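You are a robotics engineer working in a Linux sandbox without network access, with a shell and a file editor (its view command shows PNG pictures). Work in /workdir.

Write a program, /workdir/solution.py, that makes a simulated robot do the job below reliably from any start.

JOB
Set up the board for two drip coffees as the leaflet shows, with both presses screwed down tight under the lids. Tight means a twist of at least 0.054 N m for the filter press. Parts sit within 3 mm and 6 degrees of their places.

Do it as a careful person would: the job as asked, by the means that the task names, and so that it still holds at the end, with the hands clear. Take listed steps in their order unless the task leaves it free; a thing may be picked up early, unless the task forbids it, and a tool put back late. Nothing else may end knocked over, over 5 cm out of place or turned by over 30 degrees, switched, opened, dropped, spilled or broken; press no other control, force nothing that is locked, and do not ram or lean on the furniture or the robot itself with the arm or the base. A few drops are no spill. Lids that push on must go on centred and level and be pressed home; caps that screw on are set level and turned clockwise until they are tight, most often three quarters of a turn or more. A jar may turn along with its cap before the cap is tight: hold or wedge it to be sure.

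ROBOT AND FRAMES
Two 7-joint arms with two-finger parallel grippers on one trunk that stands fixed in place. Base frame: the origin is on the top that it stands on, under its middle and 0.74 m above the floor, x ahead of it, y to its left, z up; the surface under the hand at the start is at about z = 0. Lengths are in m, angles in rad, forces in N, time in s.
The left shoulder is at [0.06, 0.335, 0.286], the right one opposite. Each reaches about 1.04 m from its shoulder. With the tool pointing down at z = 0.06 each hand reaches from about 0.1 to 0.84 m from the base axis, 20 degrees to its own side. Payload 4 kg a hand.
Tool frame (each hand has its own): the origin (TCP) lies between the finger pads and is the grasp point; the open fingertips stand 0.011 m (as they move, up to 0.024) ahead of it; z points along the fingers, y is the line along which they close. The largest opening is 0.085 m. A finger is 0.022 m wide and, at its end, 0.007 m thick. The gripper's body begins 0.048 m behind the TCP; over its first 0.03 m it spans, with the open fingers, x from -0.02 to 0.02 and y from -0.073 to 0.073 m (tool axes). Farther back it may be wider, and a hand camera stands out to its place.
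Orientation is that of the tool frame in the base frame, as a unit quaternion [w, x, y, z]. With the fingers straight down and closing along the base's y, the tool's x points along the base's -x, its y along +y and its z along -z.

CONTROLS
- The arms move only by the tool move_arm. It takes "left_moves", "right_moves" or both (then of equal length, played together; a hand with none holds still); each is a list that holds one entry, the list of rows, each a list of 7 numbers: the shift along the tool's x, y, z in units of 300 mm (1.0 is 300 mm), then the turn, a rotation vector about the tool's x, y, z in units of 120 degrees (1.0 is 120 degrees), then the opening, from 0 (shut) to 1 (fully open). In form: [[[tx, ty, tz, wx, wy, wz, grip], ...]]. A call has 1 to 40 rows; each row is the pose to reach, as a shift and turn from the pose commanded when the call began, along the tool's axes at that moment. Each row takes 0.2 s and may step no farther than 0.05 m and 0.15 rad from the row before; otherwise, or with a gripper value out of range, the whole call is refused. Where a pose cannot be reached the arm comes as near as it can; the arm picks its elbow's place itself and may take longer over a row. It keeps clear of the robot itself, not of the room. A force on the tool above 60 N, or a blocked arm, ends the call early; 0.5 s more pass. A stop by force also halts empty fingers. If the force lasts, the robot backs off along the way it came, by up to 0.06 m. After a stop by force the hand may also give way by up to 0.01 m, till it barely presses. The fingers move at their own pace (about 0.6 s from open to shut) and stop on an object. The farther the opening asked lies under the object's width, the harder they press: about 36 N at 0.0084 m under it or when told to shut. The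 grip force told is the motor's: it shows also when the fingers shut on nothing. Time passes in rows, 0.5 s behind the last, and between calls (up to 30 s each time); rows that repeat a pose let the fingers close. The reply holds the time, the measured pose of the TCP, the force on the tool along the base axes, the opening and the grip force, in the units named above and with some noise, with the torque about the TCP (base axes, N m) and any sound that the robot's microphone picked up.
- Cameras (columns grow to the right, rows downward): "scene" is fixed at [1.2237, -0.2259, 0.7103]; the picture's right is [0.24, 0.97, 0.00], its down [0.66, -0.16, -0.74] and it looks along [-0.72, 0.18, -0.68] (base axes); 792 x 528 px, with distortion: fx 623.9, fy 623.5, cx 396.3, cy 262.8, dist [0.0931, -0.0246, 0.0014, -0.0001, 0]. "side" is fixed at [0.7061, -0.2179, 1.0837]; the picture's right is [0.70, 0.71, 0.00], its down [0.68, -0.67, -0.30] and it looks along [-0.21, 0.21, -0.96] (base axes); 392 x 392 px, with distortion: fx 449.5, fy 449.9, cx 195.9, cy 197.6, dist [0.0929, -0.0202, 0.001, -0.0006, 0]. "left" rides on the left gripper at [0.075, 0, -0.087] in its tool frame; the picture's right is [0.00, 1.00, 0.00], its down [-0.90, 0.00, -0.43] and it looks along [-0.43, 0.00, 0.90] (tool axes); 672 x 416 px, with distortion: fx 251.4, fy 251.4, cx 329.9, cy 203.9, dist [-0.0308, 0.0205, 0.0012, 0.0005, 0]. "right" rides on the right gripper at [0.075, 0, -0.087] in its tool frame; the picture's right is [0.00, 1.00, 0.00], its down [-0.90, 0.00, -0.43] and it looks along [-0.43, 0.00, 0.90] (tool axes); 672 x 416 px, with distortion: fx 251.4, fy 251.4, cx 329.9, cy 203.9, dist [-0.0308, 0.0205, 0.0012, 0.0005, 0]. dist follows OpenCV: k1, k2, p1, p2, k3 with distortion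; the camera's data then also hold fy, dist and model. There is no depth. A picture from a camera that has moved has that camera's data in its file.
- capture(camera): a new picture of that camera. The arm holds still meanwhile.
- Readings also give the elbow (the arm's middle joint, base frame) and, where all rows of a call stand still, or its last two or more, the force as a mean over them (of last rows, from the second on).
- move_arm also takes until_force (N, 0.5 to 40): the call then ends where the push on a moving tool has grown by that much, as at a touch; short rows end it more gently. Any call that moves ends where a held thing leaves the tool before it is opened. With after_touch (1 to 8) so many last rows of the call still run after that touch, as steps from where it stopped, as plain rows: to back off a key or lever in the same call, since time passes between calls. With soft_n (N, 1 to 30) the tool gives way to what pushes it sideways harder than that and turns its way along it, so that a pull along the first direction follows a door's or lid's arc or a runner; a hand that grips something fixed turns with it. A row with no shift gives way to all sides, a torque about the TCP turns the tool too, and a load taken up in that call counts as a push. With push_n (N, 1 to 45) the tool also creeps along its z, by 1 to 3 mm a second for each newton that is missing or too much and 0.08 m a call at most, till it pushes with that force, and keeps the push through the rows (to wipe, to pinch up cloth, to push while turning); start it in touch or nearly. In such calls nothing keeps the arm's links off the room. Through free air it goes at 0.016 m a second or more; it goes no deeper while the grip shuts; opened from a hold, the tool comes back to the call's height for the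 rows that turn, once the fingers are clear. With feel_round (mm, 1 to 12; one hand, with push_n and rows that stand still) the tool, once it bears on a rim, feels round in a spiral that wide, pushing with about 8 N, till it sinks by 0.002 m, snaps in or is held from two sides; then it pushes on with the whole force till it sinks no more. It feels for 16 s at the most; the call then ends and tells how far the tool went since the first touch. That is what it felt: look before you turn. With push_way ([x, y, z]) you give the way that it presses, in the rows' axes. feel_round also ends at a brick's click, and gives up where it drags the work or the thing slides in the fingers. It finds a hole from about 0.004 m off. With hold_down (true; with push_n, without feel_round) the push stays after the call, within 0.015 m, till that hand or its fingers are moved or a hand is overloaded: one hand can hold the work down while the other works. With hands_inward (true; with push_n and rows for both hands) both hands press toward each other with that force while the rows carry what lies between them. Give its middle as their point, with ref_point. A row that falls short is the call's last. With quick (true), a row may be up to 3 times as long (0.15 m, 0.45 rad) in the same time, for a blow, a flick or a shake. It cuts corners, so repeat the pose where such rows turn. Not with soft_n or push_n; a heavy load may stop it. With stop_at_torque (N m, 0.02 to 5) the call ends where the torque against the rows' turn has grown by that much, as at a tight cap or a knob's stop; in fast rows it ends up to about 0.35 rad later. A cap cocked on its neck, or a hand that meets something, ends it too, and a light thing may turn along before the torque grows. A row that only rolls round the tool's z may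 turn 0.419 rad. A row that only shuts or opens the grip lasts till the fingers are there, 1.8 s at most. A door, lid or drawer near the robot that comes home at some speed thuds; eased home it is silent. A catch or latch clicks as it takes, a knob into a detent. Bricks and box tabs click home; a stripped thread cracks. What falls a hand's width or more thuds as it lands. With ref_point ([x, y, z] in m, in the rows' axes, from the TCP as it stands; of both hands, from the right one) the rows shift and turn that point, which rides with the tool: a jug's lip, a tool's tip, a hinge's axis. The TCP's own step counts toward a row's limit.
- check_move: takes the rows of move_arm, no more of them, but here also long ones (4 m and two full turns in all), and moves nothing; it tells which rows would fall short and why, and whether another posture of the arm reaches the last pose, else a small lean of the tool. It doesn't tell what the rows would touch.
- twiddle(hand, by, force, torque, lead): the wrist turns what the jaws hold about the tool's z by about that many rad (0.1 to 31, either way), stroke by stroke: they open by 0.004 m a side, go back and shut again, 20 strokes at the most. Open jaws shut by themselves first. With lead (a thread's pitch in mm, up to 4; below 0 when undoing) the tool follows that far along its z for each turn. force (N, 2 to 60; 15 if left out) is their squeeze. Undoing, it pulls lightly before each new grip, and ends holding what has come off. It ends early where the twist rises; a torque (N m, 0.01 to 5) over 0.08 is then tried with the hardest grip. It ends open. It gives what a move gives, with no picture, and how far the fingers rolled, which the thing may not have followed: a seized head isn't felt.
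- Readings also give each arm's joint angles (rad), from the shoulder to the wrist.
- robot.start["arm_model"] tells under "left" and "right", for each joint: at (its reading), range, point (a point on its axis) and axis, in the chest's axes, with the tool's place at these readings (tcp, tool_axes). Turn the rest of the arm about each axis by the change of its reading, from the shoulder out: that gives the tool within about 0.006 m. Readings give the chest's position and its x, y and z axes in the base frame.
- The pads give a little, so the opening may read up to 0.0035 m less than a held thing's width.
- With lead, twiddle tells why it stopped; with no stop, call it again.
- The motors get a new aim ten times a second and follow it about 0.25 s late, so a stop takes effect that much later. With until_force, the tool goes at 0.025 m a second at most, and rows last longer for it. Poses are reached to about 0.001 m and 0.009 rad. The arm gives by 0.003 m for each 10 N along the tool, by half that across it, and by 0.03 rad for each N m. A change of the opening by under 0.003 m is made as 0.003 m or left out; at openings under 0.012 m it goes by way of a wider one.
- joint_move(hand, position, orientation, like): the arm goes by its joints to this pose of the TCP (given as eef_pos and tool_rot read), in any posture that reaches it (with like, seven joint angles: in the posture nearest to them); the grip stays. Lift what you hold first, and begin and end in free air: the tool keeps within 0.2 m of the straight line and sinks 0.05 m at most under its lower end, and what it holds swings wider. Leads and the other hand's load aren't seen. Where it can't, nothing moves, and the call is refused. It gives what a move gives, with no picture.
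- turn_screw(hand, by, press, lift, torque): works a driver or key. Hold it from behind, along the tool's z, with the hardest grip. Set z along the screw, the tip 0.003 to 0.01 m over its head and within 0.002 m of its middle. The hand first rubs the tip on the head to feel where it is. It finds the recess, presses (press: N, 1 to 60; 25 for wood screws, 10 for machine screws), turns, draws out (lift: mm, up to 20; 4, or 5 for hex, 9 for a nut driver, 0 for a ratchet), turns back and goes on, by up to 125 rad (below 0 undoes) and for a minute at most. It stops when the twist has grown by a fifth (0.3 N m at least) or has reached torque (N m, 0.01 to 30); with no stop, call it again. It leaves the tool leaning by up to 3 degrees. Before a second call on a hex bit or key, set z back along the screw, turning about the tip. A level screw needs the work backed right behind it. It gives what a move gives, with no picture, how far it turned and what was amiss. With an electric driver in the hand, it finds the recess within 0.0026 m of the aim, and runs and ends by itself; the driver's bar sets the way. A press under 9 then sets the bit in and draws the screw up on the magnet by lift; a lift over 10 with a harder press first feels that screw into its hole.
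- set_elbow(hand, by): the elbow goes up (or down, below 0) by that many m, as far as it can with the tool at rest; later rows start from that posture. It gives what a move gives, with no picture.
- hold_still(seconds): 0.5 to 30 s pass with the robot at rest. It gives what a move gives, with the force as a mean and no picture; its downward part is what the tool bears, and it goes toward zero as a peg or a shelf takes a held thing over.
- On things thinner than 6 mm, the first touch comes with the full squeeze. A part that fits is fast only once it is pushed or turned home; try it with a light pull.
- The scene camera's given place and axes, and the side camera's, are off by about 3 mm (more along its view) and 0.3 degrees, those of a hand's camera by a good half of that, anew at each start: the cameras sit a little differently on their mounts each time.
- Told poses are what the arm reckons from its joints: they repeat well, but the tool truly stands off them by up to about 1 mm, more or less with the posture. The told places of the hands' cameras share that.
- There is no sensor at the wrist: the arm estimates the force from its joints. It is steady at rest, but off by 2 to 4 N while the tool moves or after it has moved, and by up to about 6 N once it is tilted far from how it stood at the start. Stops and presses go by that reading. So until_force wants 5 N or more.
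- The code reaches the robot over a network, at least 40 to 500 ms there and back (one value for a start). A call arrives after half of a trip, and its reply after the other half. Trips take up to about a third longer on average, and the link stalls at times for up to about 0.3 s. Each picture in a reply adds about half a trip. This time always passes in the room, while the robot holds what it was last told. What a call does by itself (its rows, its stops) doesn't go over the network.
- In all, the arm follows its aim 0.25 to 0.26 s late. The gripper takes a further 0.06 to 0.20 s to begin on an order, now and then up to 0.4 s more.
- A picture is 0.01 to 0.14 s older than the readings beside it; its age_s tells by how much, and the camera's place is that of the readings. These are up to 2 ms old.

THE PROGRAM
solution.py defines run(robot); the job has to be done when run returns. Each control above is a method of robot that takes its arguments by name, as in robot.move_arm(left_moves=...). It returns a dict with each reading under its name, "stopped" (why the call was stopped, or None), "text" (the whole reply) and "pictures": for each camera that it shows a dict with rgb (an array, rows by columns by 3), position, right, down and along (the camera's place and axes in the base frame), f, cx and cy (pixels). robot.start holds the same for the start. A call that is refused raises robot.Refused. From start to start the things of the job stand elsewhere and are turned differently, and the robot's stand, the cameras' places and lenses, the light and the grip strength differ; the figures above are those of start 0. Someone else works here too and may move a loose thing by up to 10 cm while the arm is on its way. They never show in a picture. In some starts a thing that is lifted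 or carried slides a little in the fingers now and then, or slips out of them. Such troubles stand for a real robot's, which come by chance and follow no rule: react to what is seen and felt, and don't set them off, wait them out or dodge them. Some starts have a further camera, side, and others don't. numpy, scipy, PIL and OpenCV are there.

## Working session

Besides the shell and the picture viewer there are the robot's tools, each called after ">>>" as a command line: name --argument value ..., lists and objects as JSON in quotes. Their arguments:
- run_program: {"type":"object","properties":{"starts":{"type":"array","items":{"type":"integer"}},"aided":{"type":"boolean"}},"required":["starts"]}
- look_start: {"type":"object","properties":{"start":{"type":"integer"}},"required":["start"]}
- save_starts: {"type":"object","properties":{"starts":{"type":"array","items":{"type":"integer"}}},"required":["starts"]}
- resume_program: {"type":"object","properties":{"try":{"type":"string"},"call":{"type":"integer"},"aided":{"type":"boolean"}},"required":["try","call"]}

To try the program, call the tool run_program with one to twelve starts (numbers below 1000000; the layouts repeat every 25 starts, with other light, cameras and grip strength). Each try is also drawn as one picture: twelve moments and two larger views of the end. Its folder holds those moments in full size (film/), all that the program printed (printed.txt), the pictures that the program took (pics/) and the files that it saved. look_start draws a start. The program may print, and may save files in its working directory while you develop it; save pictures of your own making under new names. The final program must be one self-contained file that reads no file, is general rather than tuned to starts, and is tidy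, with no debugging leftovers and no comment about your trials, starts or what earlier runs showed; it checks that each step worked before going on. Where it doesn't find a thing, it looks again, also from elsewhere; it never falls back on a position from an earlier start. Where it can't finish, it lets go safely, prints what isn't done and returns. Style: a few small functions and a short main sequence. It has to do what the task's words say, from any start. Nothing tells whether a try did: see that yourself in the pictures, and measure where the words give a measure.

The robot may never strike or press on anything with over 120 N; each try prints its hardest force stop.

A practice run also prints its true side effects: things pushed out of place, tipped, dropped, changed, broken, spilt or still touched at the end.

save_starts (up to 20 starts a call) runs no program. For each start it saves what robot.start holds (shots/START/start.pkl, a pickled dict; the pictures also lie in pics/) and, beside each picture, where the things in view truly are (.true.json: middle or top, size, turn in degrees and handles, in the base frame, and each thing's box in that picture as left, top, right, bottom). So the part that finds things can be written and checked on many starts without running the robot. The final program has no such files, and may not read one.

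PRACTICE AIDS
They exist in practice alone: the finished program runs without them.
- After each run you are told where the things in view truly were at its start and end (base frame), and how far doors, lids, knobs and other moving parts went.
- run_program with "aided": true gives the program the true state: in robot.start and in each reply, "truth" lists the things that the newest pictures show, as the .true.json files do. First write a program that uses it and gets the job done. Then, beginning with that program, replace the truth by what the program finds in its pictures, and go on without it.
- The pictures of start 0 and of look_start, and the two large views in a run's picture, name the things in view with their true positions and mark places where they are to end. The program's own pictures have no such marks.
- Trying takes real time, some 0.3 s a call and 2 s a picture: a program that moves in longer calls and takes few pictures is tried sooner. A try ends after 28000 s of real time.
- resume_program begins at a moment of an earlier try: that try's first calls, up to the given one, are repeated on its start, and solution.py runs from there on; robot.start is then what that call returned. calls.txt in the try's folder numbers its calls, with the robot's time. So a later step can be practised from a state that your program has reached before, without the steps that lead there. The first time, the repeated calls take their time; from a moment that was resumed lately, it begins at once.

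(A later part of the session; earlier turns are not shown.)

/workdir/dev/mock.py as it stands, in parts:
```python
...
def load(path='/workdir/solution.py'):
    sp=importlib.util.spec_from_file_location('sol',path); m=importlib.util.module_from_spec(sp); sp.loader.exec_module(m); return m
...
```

View /workdir/runs/019_start0/film.png

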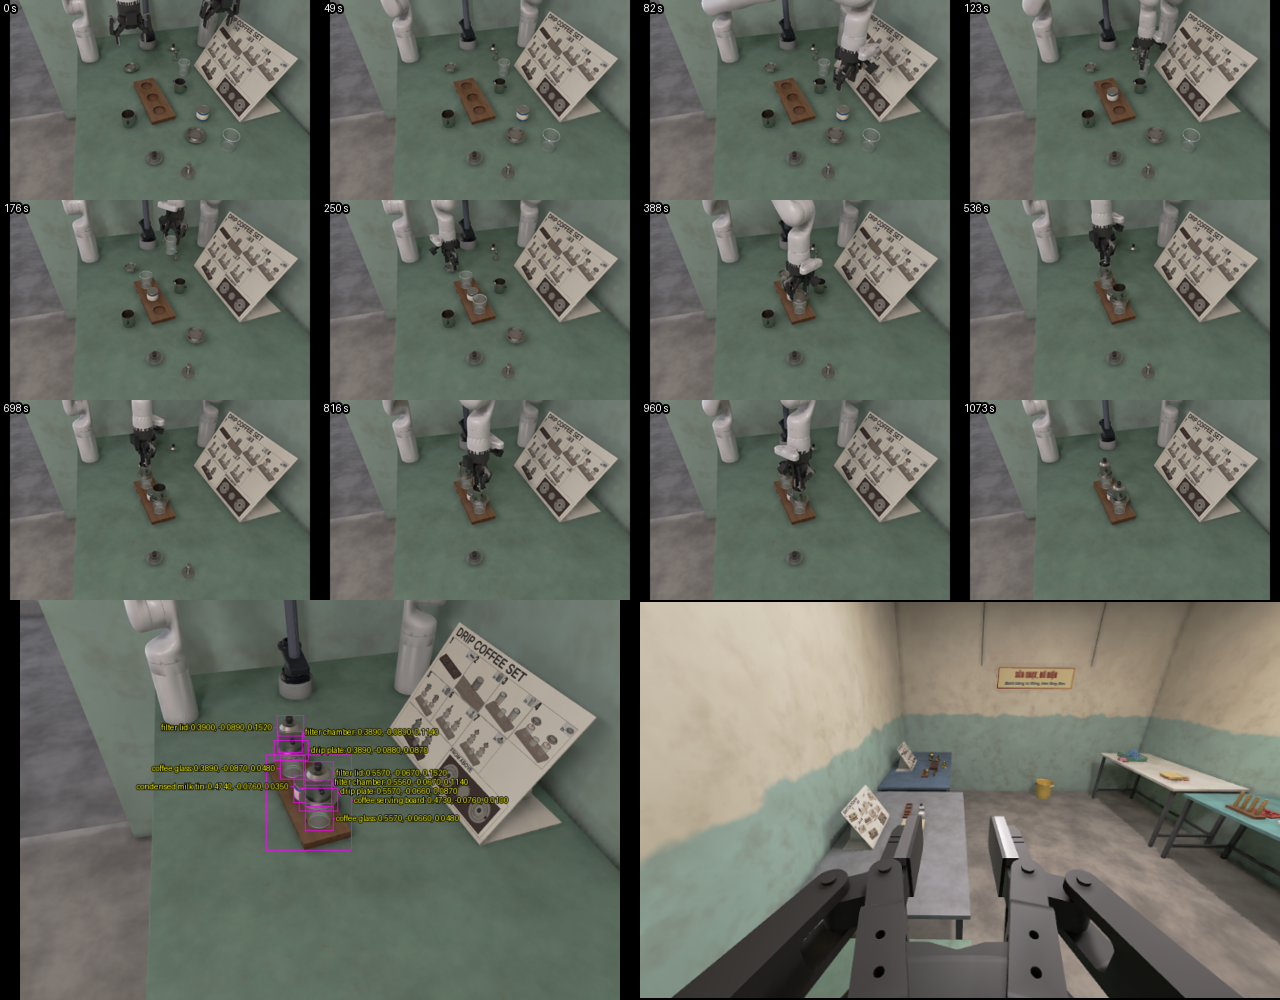

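```bash
cd /workdir; cat > dev/lg.py <<'E'
import pickle,sys,numpy as np
from scipy.spatial.transform import Rotation as Rot
np.set_printoptions(precision=4,suppress=True,linewidth=220)
def heading(q):
    a=Rot.from_quat(np.roll(q,-1)).as_matrix(); h=np.arctan2(a[0,1],-a[1,1]); return np.degrees(h),np.degrees(np.arctan2(a[0,2]*np.cos(h)+a[1,2]*np.sin(h),-a[2,2])),np.degrees(np.arcsin(a[2,1]))
def show(run,a,b,near=0.03):
    L=pickle.load(open(f'/workdir/runs/{run}/log.pkl','rb')); p=None
    for e in L:
        r=e['reply']; tags=' '.join(t.split(':')[0] for t in e['tags'] if t.split(':')[0] not in('<genexpr>','send','move','go','run','install'))[:34]
        if e['side']: p=np.array(r[e['side'][0]+'_eef_pos'])
        if not a<=e['n']<=b: continue
        if e['side']:
            h=e['side'][0]; hd=heading(r[h+'_tool_rot'])
            print(e['n'],r['time_s'],tags,h[0],p,'h%.1f t%.1f r%.1f'%hd,'F',r[h+'_force'],'w',r[h+'_gripper_width'],r[h+'_gripper_force'],'q',np.round(r[h+'_joint angles'],2) if '-q' in sys.argv else r[h+'_joint angles'][2],e['kw'] or '','STOP' if r['stopped'] else '')
        else:
            print(e['n'],'   ',e['name'],tags,' '.join(f"{t['name'].split()[-1]}:{t['centre']},{t['yaw']},{t['tilt']}" for t in r.get('truth',[]) if p is not None and np.hypot(*(np.array(t['centre'][:2])-p[:2]))<near))
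if __name__=='__main__': show(sys.argv[1],int(sys.argv[2]),int(sys.argv[3]))
E
python3 dev/lg.py 019_start9 1 95 -q | grep -v capture | cut -c1-210 | awk 'NR<32||NR>52'; python3 - <<'E'
import pickle
L=pickle.load(open('/workdir/runs/019_start0/log.pkl','rb'))
print([e['n'] for e in L if e['kw'].get('push_n')])
E
```

```text
1     joint_move unfold <module> _run_code _run_mod 
3 11.7 travel rest l [0.6394 0.3301 0.866 ] h0.2 t89.7 r-0.0 F [-2.3, 1.9, 2.7] w 0.0852 0.1 q [ 0.13 -0.    0.13  1.03  0.    0.55 -0.  ]  
4     joint_move unfold <module> _run_code _run_mod 
6 23.3 travel rest r [ 0.6325 -0.2436  0.8664] h8.5 t90.0 r0.1 F [2.5, -0.4, 1.1] w 0.0852 0.0 q [ 0.18 -0.    0.03  1.04 -0.01  0.54  0.01]  
8 27.9 travel overlook l [0.6536 0.0513 0.2822] h-3.6 t52.0 r-0.1 F [0.7, 2.6, 1.7] w 0.0852 0.0 q [ 0.35  0.5  -0.42  1.74  1.5   0.64 -1.76]  
11 30.9 travel overlook l [0.496  0.0261 0.3279] h-34.8 t25.6 r0.2 F [1.6, 0.2, 1.4] w 0.0852 0.1 q [-0.22  0.52 -1.29  1.6   0.75  1.02 -0.6 ]  
14 33.1 travel overlook l [ 0.2318 -0.0388  0.329 ] h-65.4 t17.3 r-0.1 F [0.4, 2.4, 0.2] w 0.0852 0.1 q [-0.08  0.39 -1.61  1.78  0.55  1.13 -0.52]  
17 36.2 travel overlook l [0.0284 0.0203 0.304 ] h-143.1 t43.1 r-0.0 F [0.5, 1.8, 0.7] w 0.0852 0.0 q [-0.07  1.04 -2.14  2.22  0.67  0.9   0.21]  
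20 41.9 travel rest l [0.6413 0.3261 0.8665] h-0.6 t90.0 r0.0 F [-0.1, 2.2, 3.3] w 0.0852 0.1 q [-1.12  0.31 -1.78  1.01  1.07  0.72 -0.56]  
22 46.4 travel overlook r [0.6537 0.013  0.2821] h8.8 t51.7 r0.0 F [1.0, -1.2, 0.2] w 0.0852 0.1 q [ 0.5   0.55 -0.32  1.64  1.41  0.59 -1.66]  
25 49.2 travel overlook r [ 0.4976 -0.0094  0.3271] h35.8 t25.8 r-0.3 F [-0.5, 1.1, 0.8] w 0.0852 0.2 q [-0.14  0.5  -1.2   1.57  0.7   1.   -0.56]  
28 51.1 travel overlook r [ 0.2325 -0.0093  0.3281] h62.3 t17.1 r0.4 F [-0.4, -0.6, -0.5] w 0.0852 0.0 q [-0.46  0.31 -1.85  1.88  0.44  1.09 -0.43]  
31 55.1 travel overlook r [ 0.0048 -0.0707  0.3212] h167.4 t34.4 r-0.1 F [0.2, -0.7, 1.9] w 0.0852 0.0 q [ 0.09  0.98 -2.17  2.06  0.46  1.21  0.55]  
36 57.6 travel calibrate r [0.2805 0.1087 0.1989] h137.5 t0.2 r-0.3 F [-0.2, -0.7, 1.0] w 0.0852 0.0 q [ 0.45  0.96 -1.4   1.48  0.94  1.48  0.55]  
39 58.8 travel calibrate r [0.1959 0.1059 0.1798] h147.4 t-0.2 r0.4 F [1.3, -0.2, 1.2] w 0.0852 0.0 q [ 0.55  0.95 -1.43  1.65  0.96  1.41  0.47]  
40 59.9 travel calibrate r [0.1957 0.1059 0.1093] h146.8 t0.0 r-0.3 F [0.9, -0.7, 1.6] w 0.0852 0.1 q [ 0.57  1.05 -1.33  1.73  1.07  1.29  0.4 ]  
43 61.3 travel calibrate r [0.1961 0.1059 0.1814] h146.8 t0.1 r0.2 F [0.4, -1.3, 0.4] w 0.0852 0.1 q [ 0.55  0.95 -1.43  1.64  0.96  1.41  0.47]  
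44 64.7 travel calibrate r [0.3657 0.1126 0.1791] h49.7 t-0.3 r0.1 F [-0.3, 0.0, 0.1] w 0.0852 0.1 q [ 0.47  0.88 -1.04  1.33  0.76  1.34 -0.64]  
45 65.7 travel calibrate r [0.3657 0.1126 0.1103] h49.9 t0.1 r0.0 F [0.1, -1.1, 1.5] w 0.0852 0.1 q [ 0.48  0.96 -0.97  1.43  0.82  1.18 -0.69]  
48 66.9 travel calibrate r [0.366  0.1114 0.1807] h49.8 t0.2 r0.1 F [0.6, 0.7, 0.5] w 0.0852 0.1 q [ 0.46  0.87 -1.04  1.34  0.75  1.33 -0.64]  
49 68.5 travel calibrate r [0.1961 0.1061 0.199 ] h66.9 t-0.0 r-0.2 F [-0.6, -0.8, 1.0] w 0.0852 0.2 q [ 0.6   0.74 -1.15  1.61  0.7   1.26 -0.72]  
52 71.8 travel calibrate r [0.3662 0.1133 0.1997] h-19.3 t0.0 r0.0 F [-0.2, 0.1, 1.1] w 0.0852 0.1 q [ 0.57  0.75 -0.75  1.31  0.51  1.28 -1.67]  
55 73.0 travel calibrate r [0.2797 0.1078 0.1811] h-11.3 t0.2 r-0.0 F [-0.1, -1.0, 1.5] w 0.0852 0.1 q [ 0.64  0.68 -0.8   1.53  0.52  1.16 -1.74]  
56 74.0 travel calibrate r [0.2816 0.1095 0.1097] h-10.8 t-0.5 r-0.1 F [-0.7, -0.4, 1.6] w 0.0852 0.1 q [ 0.66  0.78 -0.73  1.61  0.58  0.99 -1.77]  
59 75.4 travel pick r [0.2819 0.1096 0.1805] h-10.8 t-0.4 r-0.3 F [1.0, -0.1, 1.0] w 0.0704 0.0 q [ 0.62  0.69 -0.81  1.52  0.52  1.15 -1.72]  
60 78.2 travel pick r [ 0.4602 -0.0408  0.1812] h35.4 t-0.3 r0.1 F [0.8, -0.4, 1.1] w 0.07 0.0 q [ 0.07  0.79 -1.03  1.5   0.7   1.26 -0.57]  
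61 79.2 travel pick r [ 0.4624 -0.0416  0.1365] h35.7 t0.0 r0.0 F [0.7, -1.6, 1.9] w 0.07 0.1 q [ 0.08  0.84 -0.98  1.57  0.74  1.15 -0.6 ]  
63 80.0 settle pick r [ 0.4628 -0.0415  0.1373] h35.9 t0.1 r0.0 F [0.8, -1.4, 1.2] w 0.07 0.1 q [ 0.08  0.84 -0.98  1.57  0.74  1.15 -0.6 ]  
64 80.8 settle pick r [ 0.4616 -0.0401  0.1376] h35.7 t0.1 r0.0 F [0.4, -0.3, 1.4] w 0.07 0.0 q [ 0.08  0.84 -0.98  1.57  0.74  1.15 -0.6 ]  
65 81.6 settle pick r [ 0.4613 -0.0411  0.1374] h35.7 t0.1 r0.0 F [-0.1, 0.0, 0.9] w 0.07 0.1 q [ 0.08  0.83 -0.98  1.57  0.74  1.14 -0.6 ]  
66 82.3 settle pick r [ 0.4623 -0.0415  0.1373] h35.3 t-0.3 r0.1 F [-0.1, -0.8, 0.6] w 0.07 0.2 q [ 0.08  0.84 -0.98  1.56  0.74  1.16 -0.6 ]  
95 118.9 travel rest r [ 0.6334 -0.2451  0.8654] h8.8 t89.9 r-0.3 F [3.1, -2.5, -0.7] w 0.0704 0.0 q [-1.09  0.19 -1.59  1.01  0.64  0.59 -0.36]  
[415, 434, 453, 472, 491, 510, 529, 545, 561, 641, 660, 679, 698, 717, 736]
```

```bash
cd /workdir; python3 dev/lg.py 019_start0 58 135 | cut -c1-200; python3 dev/lg.py 019_start0 400 456 | cut -c1-330
```

```text
58     capture look calibrate <module> _run_code board:[0.473, -0.076, 0.01],7.0,0
60 79.1 travel pick r [ 0.4727 -0.0766  0.1801] h-43.1 t-0.1 r0.0 F [0.2, -1.0, -0.2] w 0.07 0.1 q 0.04  
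61 82.2 travel pick r [0.6135 0.0949 0.1804] h30.7 t0.0 r-0.1 F [-0.7, 0.6, -0.7] w 0.07 0.1 q -0.218  
62 83.0 travel pick r [0.6193 0.0979 0.1388] h30.6 t0.1 r-0.2 F [0.3, 0.0, 2.2] w 0.0704 0.0 q -0.215  
63     capture look pick fetch tin:[0.618, 0.098, 0.023],-72.0,0
64 83.9 settle pick r [0.6174 0.0979 0.1351] h30.7 t-0.0 r-0.3 F [0.5, 0.7, 0.7] w 0.07 0.0 q -0.216  
65 84.7 settle pick r [0.6178 0.0981 0.138 ] h30.7 t0.1 r0.6 F [0.7, -0.4, 0.3] w 0.07 0.0 q -0.209  
66 85.5 settle pick r [0.618  0.0983 0.1367] h30.2 t0.1 r-0.2 F [0.0, 0.3, 0.0] w 0.0704 0.0 q -0.215  
67 86.3 settle pick r [0.6179 0.0979 0.138 ] h30.7 t0.1 r-0.2 F [0.6, -0.4, 0.3] w 0.0704 0.0 q -0.215  
68 90.5 pick fetch r [0.6177 0.0971 0.0466] h30.7 t-0.4 r0.2 F [0.1, -0.7, 1.5] w 0.07 0.0 q -0.204 {'until_force': 10} 
69 91.3 settle pick r [0.6179 0.0982 0.0481] h30.7 t0.4 r0.2 F [-2.1, -0.3, -1.2] w 0.0704 0.2 q -0.204  
70 92.1 settle pick r [0.6183 0.098  0.0471] h30.1 t-0.1 r-0.3 F [-1.0, 0.0, 0.4] w 0.07 0.1 q -0.206  
71 92.9 settle pick r [0.6185 0.0976 0.0467] h30.7 t-0.0 r-0.3 F [-0.2, 0.1, 0.3] w 0.07 0.1 q -0.208  
72 93.7 settle pick r [0.6179 0.0979 0.0473] h30.7 t-0.4 r0.2 F [-0.1, 0.4, 1.1] w 0.07 0.1 q -0.204  
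73     capture look pick fetch tin:[0.618, 0.098, 0.023],-72.0,0
74 95.5 grip pick fetch r [0.6176 0.0986 0.0482] h30.6 t-0.0 r0.5 F [0.0, -0.4, 0.2] w 0.0472 36.0 q -0.201  
75     capture look pick fetch tin:[0.618, 0.098, 0.023],-72.0,0
76 97.2 pick fetch r [0.6178 0.098  0.1364] h30.6 t-0.1 r-0.1 F [-0.2, -0.8, -1.7] w 0.0472 35.3 q -0.204  
78 98.3 travel seat r [0.6139 0.0938 0.1809] h30.6 t0.1 r-0.2 F [-0.7, -0.3, -0.2] w 0.0472 35.7 q -0.201  
79 100.8 travel seat r [ 0.4216 -0.1076  0.1805] h31.6 t0.0 r0.3 F [0.2, 0.0, -0.8] w 0.0472 36.1 q -0.302  
80 101.5 travel seat r [ 0.4222 -0.1076  0.1509] h31.6 t-0.3 r-0.1 F [-0.5, -0.4, -0.1] w 0.0472 35.8 q -0.291  
81     capture look seat <module> tin:[0.422, -0.108, 0.125],-71.0,1
82 102.7 seat r [ 0.473  -0.0754  0.1496] h31.7 t-0.4 r-0.1 F [-0.4, -0.5, -0.7] w 0.0472 35.2 q -0.276  
83 104.0 lower seat r [ 0.4734 -0.0759  0.0744] h31.6 t-0.6 r0.3 F [0.1, 0.8, 0.5] w 0.0472 35.2 q -0.237  
84 108.0 lower seat r [ 0.4741 -0.0761  0.0607] h31.6 t-0.6 r-0.0 F [-0.3, -0.3, 1.7] w 0.0472 35.2 q -0.236 {'until_force': 6} STOP
85 109.1 grip release <module> r [ 0.4741 -0.0761  0.0607] h31.6 t-0.6 r-0.0 F [0.2, 0.1, 1.2] w 0.0704 0.1 q -0.236  
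86 110.8 release r [ 0.4735 -0.076   0.1506] h31.7 t-0.4 r-0.1 F [-0.5, -0.7, 1.1] w 0.0704 0.0 q -0.271  
87     capture look <module> _run_code board:[0.473, -0.076, 0.01],7.0,0 tin:[0.474, -0.076, 0.035],-71.0,0
89 112.6 travel pick r [ 0.4738 -0.0756  0.1803] h31.6 t-0.6 r-0.0 F [-0.3, -0.3, -0.3] w 0.0796 0.1 q -0.278  
90 114.5 travel pick r [0.3146 0.1138 0.1792] h60.4 t0.1 r-0.1 F [-0.3, -0.3, 0.9] w 0.0796 0.0 q -0.407  
91 115.3 travel pick r [0.3147 0.1136 0.1559] h59.9 t-0.3 r-0.0 F [-0.3, -0.4, 0.4] w 0.0796 0.1 q -0.394  
92     capture look pick fetch glass:[0.315, 0.114, 0.036],-118.0,0
93 116.3 settle pick r [0.3156 0.114  0.1553] h60.3 t0.3 r0.3 F [-0.1, -1.1, 0.5] w 0.0796 0.1 q -0.393  
94 117.0 settle pick r [0.3155 0.1137 0.1563] h60.2 t0.0 r-0.3 F [-0.6, -0.4, 0.5] w 0.0796 0.0 q -0.398  
95 117.9 settle pick r [0.3138 0.1147 0.1545] h60.1 t-0.3 r0.2 F [-0.1, 0.2, 0.5] w 0.0796 0.2 q -0.391  
96 118.7 settle pick r [0.3161 0.1132 0.1558] h60.1 t0.2 r-0.1 F [-0.7, -0.2, 0.5] w 0.0796 0.0 q -0.394  
97 122.8 pick fetch r [0.3141 0.1143 0.0657] h60.1 t-0.3 r0.1 F [-0.9, 0.1, 0.9] w 0.0796 0.1 q -0.342 {'until_force': 10} 
98 123.6 settle pick r [0.3153 0.1134 0.0659] h60.1 t0.2 r-0.0 F [-0.8, -0.5, 0.7] w 0.0796 0.1 q -0.344  
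99 124.4 settle pick r [0.3154 0.1148 0.0651] h60.1 t0.2 r-0.0 F [0.2, -1.0, 0.9] w 0.0796 0.0 q -0.342  
100 125.2 settle pick r [0.3152 0.114  0.0661] h60.1 t-0.2 r0.1 F [-0.6, -0.8, 0.8] w 0.0796 0.1 q -0.342  
101 126.0 settle pick r [0.3143 0.1136 0.0656] h60.1 t0.2 r-0.0 F [0.1, 0.1, 0.5] w 0.0796 0.1 q -0.342  
102     capture look pick fetch glass:[0.315, 0.114, 0.036],-118.0,0
103 127.8 grip pick fetch r [0.3144 0.1135 0.0657] h60.1 t0.2 r-0.0 F [0.7, 0.5, -0.1] w 0.0572 35.8 q -0.342  
104     capture look pick fetch glass:[0.315, 0.114, 0.036],-118.0,0
105 129.8 pick fetch r [0.3157 0.1143 0.1565] h60.1 t0.2 r-0.0 F [-0.8, 0.5, -0.7] w 0.0572 35.9 q -0.386  
107 130.7 travel seat r [0.3152 0.1138 0.1786] h60.0 t0.2 r-0.1 F [-0.4, -0.9, -1.5] w 0.0572 35.7 q -0.394  
108 132.4 travel seat r [ 0.3411 -0.1222  0.182 ] h36.8 t-0.4 r0.2 F [-0.2, 0.5, -0.7] w 0.0572 34.8 q -0.305  
109 133.2 travel seat r [ 0.3399 -0.1225  0.1677] h36.4 t0.0 r0.0 F [0.2, 0.7, -0.7] w 0.0572 36.0 q -0.298  
110     capture look seat <module> glass:[0.34, -0.122, 0.138],-141.0,0
111 134.4 seat r [ 0.3882 -0.0859  0.1669] h36.9 t0.0 r-0.1 F [-1.4, 0.1, 0.2] w 0.0572 35.5 q -0.312  
112 135.8 lower seat r [ 0.3888 -0.0867  0.0919] h36.4 t0.0 r-0.1 F [-0.8, -0.2, -0.9] w 0.0572 35.9 q -0.264  
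113 136.5 settle lower r [ 0.3886 -0.0869  0.0924] h36.4 t0.0 r-0.1 F [-0.5, -0.1, -0.4] w 0.0572 36.1 q -0.264  
114 137.3 settle lower r [ 0.3874 -0.0869  0.0913] h36.8 t0.3 r0.5 F [-1.5, -0.2, -0.7] w 0.0572 36.2 q -0.258  
115 138.1 settle lower r [ 0.3886 -0.0866  0.0914] h36.5 t-0.1 r-0.3 F [-0.7, 0.3, 0.0] w 0.0572 35.3 q -0.269  
116 138.9 settle lower r [ 0.3877 -0.087   0.0924] h36.5 t0.2 r0.1 F [-0.2, 0.3, -1.5] w 0.0572 35.4 q -0.262  
117 142.6 lower seat r [ 0.3884 -0.0863  0.078 ] h36.5 t-0.5 r-0.0 F [-0.6, -0.6, 0.3] w 0.0572 35.8 q -0.253 {'until_force': 6} STOP
118 143.6 grip release <module> r [ 0.3884 -0.0863  0.078 ] h36.5 t-0.5 r-0.0 F [-0.4, -0.5, 0.0] w 0.0792 0.0 q -0.253  
119 145.2 release r [ 0.3876 -0.0862  0.1683] h36.5 t-0.3 r0.0 F [0.5, -0.1, -1.3] w 0.0792 0.0 q -0.305  
120     capture look <module> _run_code glass:[0.388, -0.087, 0.048],-141.0,0
122 146.3 travel rest r [ 0.3874 -0.0865  0.1802] h36.5 t-0.4 r0.0 F [0.0, -0.3, -0.6] w 0.0792 0.1 q -0.309  
123 150.5 travel rest r [ 0.64   -0.3298  0.8656] h0.3 t89.8 r0.2 F [-0.7, 1.5, -1.3] w 0.0792 0.1 q -0.021  
125 155.3 travel pick l [0.7651 0.1391 0.1799] h-15.1 t10.3 r-0.2 F [0.7, 0.2, -1.1] w 0.0792 0.1 q 0.684  
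126 156.9 travel pick l [0.7632 0.1368 0.1557] h-15.2 t9.7 r-0.1 F [0.5, 0.0, -1.5] w 0.0792 0.1 q 0.705  
127     capture look pick fetch glass:[0.779, 0.133, 0.036],116.0,0
128 158.1 settle pick l [0.7624 0.138  0.1554] h-15.5 t10.1 r0.4 F [0.6, 0.2, -2.3] w 0.0792 0.1 q 0.698  
129 158.9 settle pick l [0.7634 0.1369 0.1564] h-15.5 t10.1 r-0.3 F [0.9, 0.3, 0.4] w 0.0792 0.0 q 0.703  
130 159.7 settle pick l [0.7623 0.1377 0.1553] h-15.0 t9.7 r0.3 F [0.4, 0.0, -0.8] w 0.0792 0.1 q 0.7  
131 160.5 settle pick l [0.763  0.1377 0.1564] h-15.5 t10.1 r-0.3 F [0.8, 0.9, -1.2] w 0.0792 0.0 q 0.702  
132 164.7 pick fetch l [0.7778 0.1327 0.0667] h-15.0 t10.1 r0.3 F [0.8, -0.3, -0.7] w 0.0792 0.0 q 0.654 {'until_force': 10} 
133 165.6 settle pick l [0.7779 0.1331 0.0683] h-15.6 t10.0 r-0.2 F [1.3, 0.2, -1.7] w 0.0792 0.1 q 0.658  
134 166.4 settle pick l [0.7781 0.1336 0.066 ] h-15.0 t10.1 r0.3 F [1.1, 0.5, -1.2] w 0.0792 0.1 q 0.654  
135 167.2 settle pick l [0.7779 0.1333 0.0677] h-15.6 t10.0 r-0.2 F [0.7, 0.2, -1.2] w 0.0792 0.0 q 0.656  
400 494.2 settle lower r [ 0.389  -0.088   0.2051] h36.3 t-0.0 r0.1 F [0.6, -0.9, -0.3] w 0.0156 36.0 q -0.326  
401 495.0 settle lower r [ 0.3891 -0.0879  0.2062] h36.3 t-0.0 r0.1 F [0.2, 0.1, 0.0] w 0.0156 35.5 q -0.326  
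402 503.2 lower seat r [ 0.3884 -0.0879  0.1652] h36.2 t0.4 r-0.1 F [0.4, -0.5, 1.0] w 0.0156 36.1 q -0.342 {'until_force': 6} STOP
403 504.5 grip regrip screw_down r [ 0.3884 -0.0879  0.1651] h36.2 t0.3 r-0.1 F [0.5, -0.4, 0.4] w 0.0304 0.1 q -0.342  
404 505.3 regrip screw_down r [ 0.3885 -0.0881  0.1811] h36.3 t0.4 r-0.2 F [-0.4, 0.1, -0.8] w 0.0304 0.1 q -0.347  
405 508.3 regrip screw_down r [ 0.3895 -0.0883  0.1834] h116.8 t-0.2 r0.1 F [-0.6, 0.1, 0.4] w 0.0304 0.0 q -0.695  
406 509.1 settle regrip r [ 0.3883 -0.088   0.1779] h116.2 t0.1 r-0.5 F [-0.5, 0.2, 0.0] w 0.0304 0.2 q -0.689  
407 509.9 settle regrip r [ 0.3892 -0.088   0.1773] h116.7 t-0.3 r0.0 F [0.1, 0.4, 0.3] w 0.0304 0.1 q -0.688  
408 510.6 settle regrip r [ 0.3892 -0.0881  0.1774] h116.7 t-0.3 r0.0 F [0.1, 0.5, 0.3] w 0.0304 0.1 q -0.688  
409 511.6 settle regrip r [ 0.3887 -0.0877  0.1781] h116.1 t0.5 r0.1 F [0.6, 0.6, -0.3] w 0.0304 0.1 q -0.693  
410 512.4 settle regrip r [ 0.3889 -0.0876  0.1664] h116.9 t0.1 r-0.2 F [-0.5, -0.8, 0.2] w 0.0304 0.0 q -0.679  
411 513.2 settle regrip r [ 0.3893 -0.0885  0.1678] h116.2 t-0.3 r0.3 F [0.0, 0.0, -0.6] w 0.0304 0.0 q -0.675  
412 514.0 settle regrip r [ 0.3893 -0.0885  0.1681] h116.9 t-0.1 r-0.1 F [0.2, 0.4, -0.4] w 0.0304 0.0 q -0.681  
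413 514.8 settle regrip r [ 0.3882 -0.087   0.1669] h116.4 t0.0 r-0.2 F [-0.1, 0.0, 0.4] w 0.0304 0.0 q -0.677  
414 515.9 grip regrip screw_down r [ 0.3886 -0.0871  0.167 ] h116.4 t0.0 r-0.2 F [-0.2, -0.3, 0.2] w 0.016 35.8 q -0.677  
415 523.3 screw_down <module> r [ 0.3899 -0.0878  0.1658] h-43.7 t-0.1 r-0.5 F [-1.3, -0.4, 14.7] w 0.016 35.9 q 0.054 {'push_n': 15.0} 
416 524.1 screw_down r [ 0.3897 -0.0879  0.1658] h-44.3 t0.0 r-0.5 F [-0.3, -0.8, 12.1] w 0.016 35.9 q 0.056  
417     capture look screw_down <module> glass:[0.389, -0.087, 0.048],-141.0,0 plate:[0.389, -0.087, 0.087],92.0,0 chamber:[0.39, -0.088, 0.114],6.0,0 press:[0.39, -0.088, 0.13],-68.0,0
418 525.0 settle screw_down r [ 0.3883 -0.0883  0.1659] h-39.3 t0.1 r0.1 F [2.5, 0.2, 10.2] w 0.016 36.0 q 0.038  
419 525.8 settle screw_down r [ 0.3887 -0.0883  0.1659] h-39.3 t0.1 r0.3 F [1.2, -0.6, 9.8] w 0.016 35.3 q 0.037  
420 526.6 settle screw_down r [ 0.3888 -0.0886  0.1656] h-39.2 t-0.1 r0.3 F [0.5, -0.6, 8.0] w 0.016 36.3 q 0.035  
421 527.4 settle screw_down r [ 0.3884 -0.0885  0.1656] h-39.7 t-0.0 r0.3 F [1.3, -0.6, 3.0] w 0.016 35.8 q 0.038  
422 528.4 grip regrip screw_down r [ 0.3875 -0.0881  0.1641] h-39.7 t0.0 r0.1 F [1.7, -0.4, 0.9] w 0.0304 0.1 q 0.038  
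423 529.2 regrip screw_down r [ 0.3875 -0.089   0.1798] h-39.8 t-0.3 r-0.1 F [0.0, -0.4, -0.3] w 0.0304 0.0 q 0.037  
424 534.2 regrip screw_down r [ 0.3891 -0.0874  0.1831] h116.7 t-0.0 r-0.3 F [0.8, 0.8, 0.4] w 0.0304 0.1 q -0.616  
425 535.0 settle regrip r [ 0.3891 -0.0876  0.1776] h116.5 t-0.3 r0.0 F [-0.4, -0.9, -0.1] w 0.0304 0.1 q -0.607  
426 535.8 settle regrip r [ 0.3887 -0.0886  0.1781] h116.5 t0.1 r0.5 F [0.7, 0.2, 0.2] w 0.0304 0.1 q -0.613  
427 536.6 settle regrip r [ 0.3891 -0.0877  0.1768] h116.5 t0.0 r-0.4 F [0.1, 0.8, -0.4] w 0.0304 0.1 q -0.609  
428 537.4 settle regrip r [ 0.3888 -0.0887  0.1782] h116.5 t0.1 r0.4 F [-0.4, -0.5, -0.5] w 0.0304 0.2 q -0.611  
429 538.3 settle regrip r [ 0.3891 -0.088   0.1668] h116.5 t-0.0 r0.2 F [-0.4, -0.5, -0.6] w 0.0304 0.1 q -0.602  
430 539.1 settle regrip r [ 0.3892 -0.0878  0.1681] h116.5 t0.1 r-0.6 F [-0.2, -0.5, 0.2] w 0.0304 0.1 q -0.602  
431 539.9 settle regrip r [ 0.3892 -0.0879  0.1668] h116.5 t0.1 r0.1 F [-0.3, 0.2, -1.0] w 0.0304 0.0 q -0.602  
432 540.7 settle regrip r [ 0.3883 -0.0878  0.1681] h116.5 t-0.0 r0.2 F [0.6, 0.0, -0.2] w 0.0304 0.1 q -0.604  
433 541.9 grip regrip screw_down r [ 0.3883 -0.0878  0.1681] h116.5 t-0.0 r0.2 F [0.6, 0.1, -0.1] w 0.016 35.8 q -0.604  
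434 549.2 screw_down <module> r [ 0.3892 -0.0883  0.1669] h-43.4 t-0.1 r-0.5 F [0.3, 0.0, 14.2] w 0.016 36.1 q 0.112 {'push_n': 15.0} 
435 550.0 screw_down r [ 0.3892 -0.0876  0.1669] h-44.0 t0.3 r0.0 F [0.7, -0.4, 13.5] w 0.016 36.2 q 0.117  
436     capture look screw_down <module> glass:[0.389, -0.087, 0.048],-142.0,0 plate:[0.388, -0.088, 0.087],93.0,0 chamber:[0.389, -0.088, 0.113],6.0,0 press:[0.389, -0.088, 0.129],136.0,0
437 551.0 settle screw_down r [ 0.3889 -0.0877  0.167 ] h-39.6 t0.1 r-0.0 F [0.7, 0.2, 11.0] w 0.016 35.6 q 0.098  
438 551.7 settle screw_down r [ 0.3888 -0.0879  0.167 ] h-39.6 t0.1 r-0.0 F [1.0, 0.4, 8.9] w 0.016 35.4 q 0.098  
439 552.5 settle screw_down r [ 0.3889 -0.0882  0.1671] h-39.2 t0.0 r0.1 F [1.3, 1.0, 6.8] w 0.016 35.7 q 0.094  
440 553.3 settle screw_down r [ 0.3888 -0.0886  0.1671] h-39.4 t-0.3 r0.1 F [0.7, -1.2, 5.1] w 0.016 35.7 q 0.094  
441 554.9 grip regrip screw_down r [ 0.3887 -0.0884  0.1673] h-39.4 t-0.2 r0.1 F [0.1, -0.4, 0.1] w 0.0304 0.0 q 0.094  
442 555.7 regrip screw_down r [ 0.3873 -0.0899  0.1805] h-39.4 t-0.8 r0.3 F [-0.5, -0.5, -0.8] w 0.0304 0.0 q 0.094  
443 560.7 regrip screw_down r [ 0.3891 -0.0879  0.1831] h116.7 t-0.3 r0.0 F [0.5, -0.4, 0.4] w 0.0304 0.0 q -0.55  
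444 561.5 settle regrip r [ 0.3889 -0.0875  0.1777] h116.4 t-0.3 r0.0 F [0.6, -0.8, -0.3] w 0.0304 0.1 q -0.546  
445 562.3 settle regrip r [ 0.3895 -0.0884  0.1769] h116.5 t0.1 r-0.5 F [-0.2, -1.0, -0.8] w 0.0304 0.1 q -0.548  
446 563.1 settle regrip r [ 0.3888 -0.088   0.1783] h116.5 t0.1 r0.5 F [0.0, 0.1, -0.1] w 0.0304 0.1 q -0.55  
447 563.9 settle regrip r [ 0.3891 -0.088   0.1772] h116.4 t-0.3 r0.0 F [0.2, -0.2, 0.0] w 0.0304 0.1 q -0.546  
448 564.7 settle regrip r [ 0.3887 -0.0873  0.1677] h117.1 t0.2 r-0.4 F [-0.1, -0.4, 0.1] w 0.0304 0.1 q -0.545  
449 565.5 settle regrip r [ 0.3891 -0.0892  0.1675] h116.4 t0.1 r0.4 F [0.1, 0.1, 0.1] w 0.0304 0.1 q -0.543  
450 566.3 settle regrip r [ 0.3886 -0.0868  0.1667] h116.5 t-0.3 r0.0 F [0.1, -0.4, -0.1] w 0.0304 0.1 q -0.539  
451 567.1 settle regrip r [ 0.3893 -0.0884  0.1679] h116.5 t0.5 r-0.0 F [-0.2, 0.6, -0.5] w 0.0304 0.0 q -0.546  
452 568.3 grip regrip screw_down r [ 0.3894 -0.0886  0.1679] h116.5 t0.5 r-0.0 F [-0.1, 0.7, -0.6] w 0.016 35.4 q -0.546  
453 575.7 screw_down <module> r [ 0.3885 -0.0869  0.1668] h-43.8 t0.6 r-0.4 F [-0.9, 1.3, 15.8] w 0.016 36.1 q 0.168 {'push_n': 15.0} 
454 576.5 screw_down r [ 0.3891 -0.0876  0.1669] h-43.7 t0.2 r-0.2 F [0.0, 2.5, 10.5] w 0.016 36.1 q 0.164  
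455     capture look screw_down <module> glass:[0.389, -0.087, 0.048],-142.0,0 plate:[0.389, -0.088, 0.087],92.0,0 chamber:[0.39, -0.088, 0.113],4.0,0 press:[0.39, -0.088, 0.129],-19.0,1
456 577.4 settle screw_down r [ 0.3883 -0.0884  0.1672] h-37.7 t-0.3 r-0.0 F [2.0, 1.3, 7.8] w 0.016 36.3 q 0.136  
```

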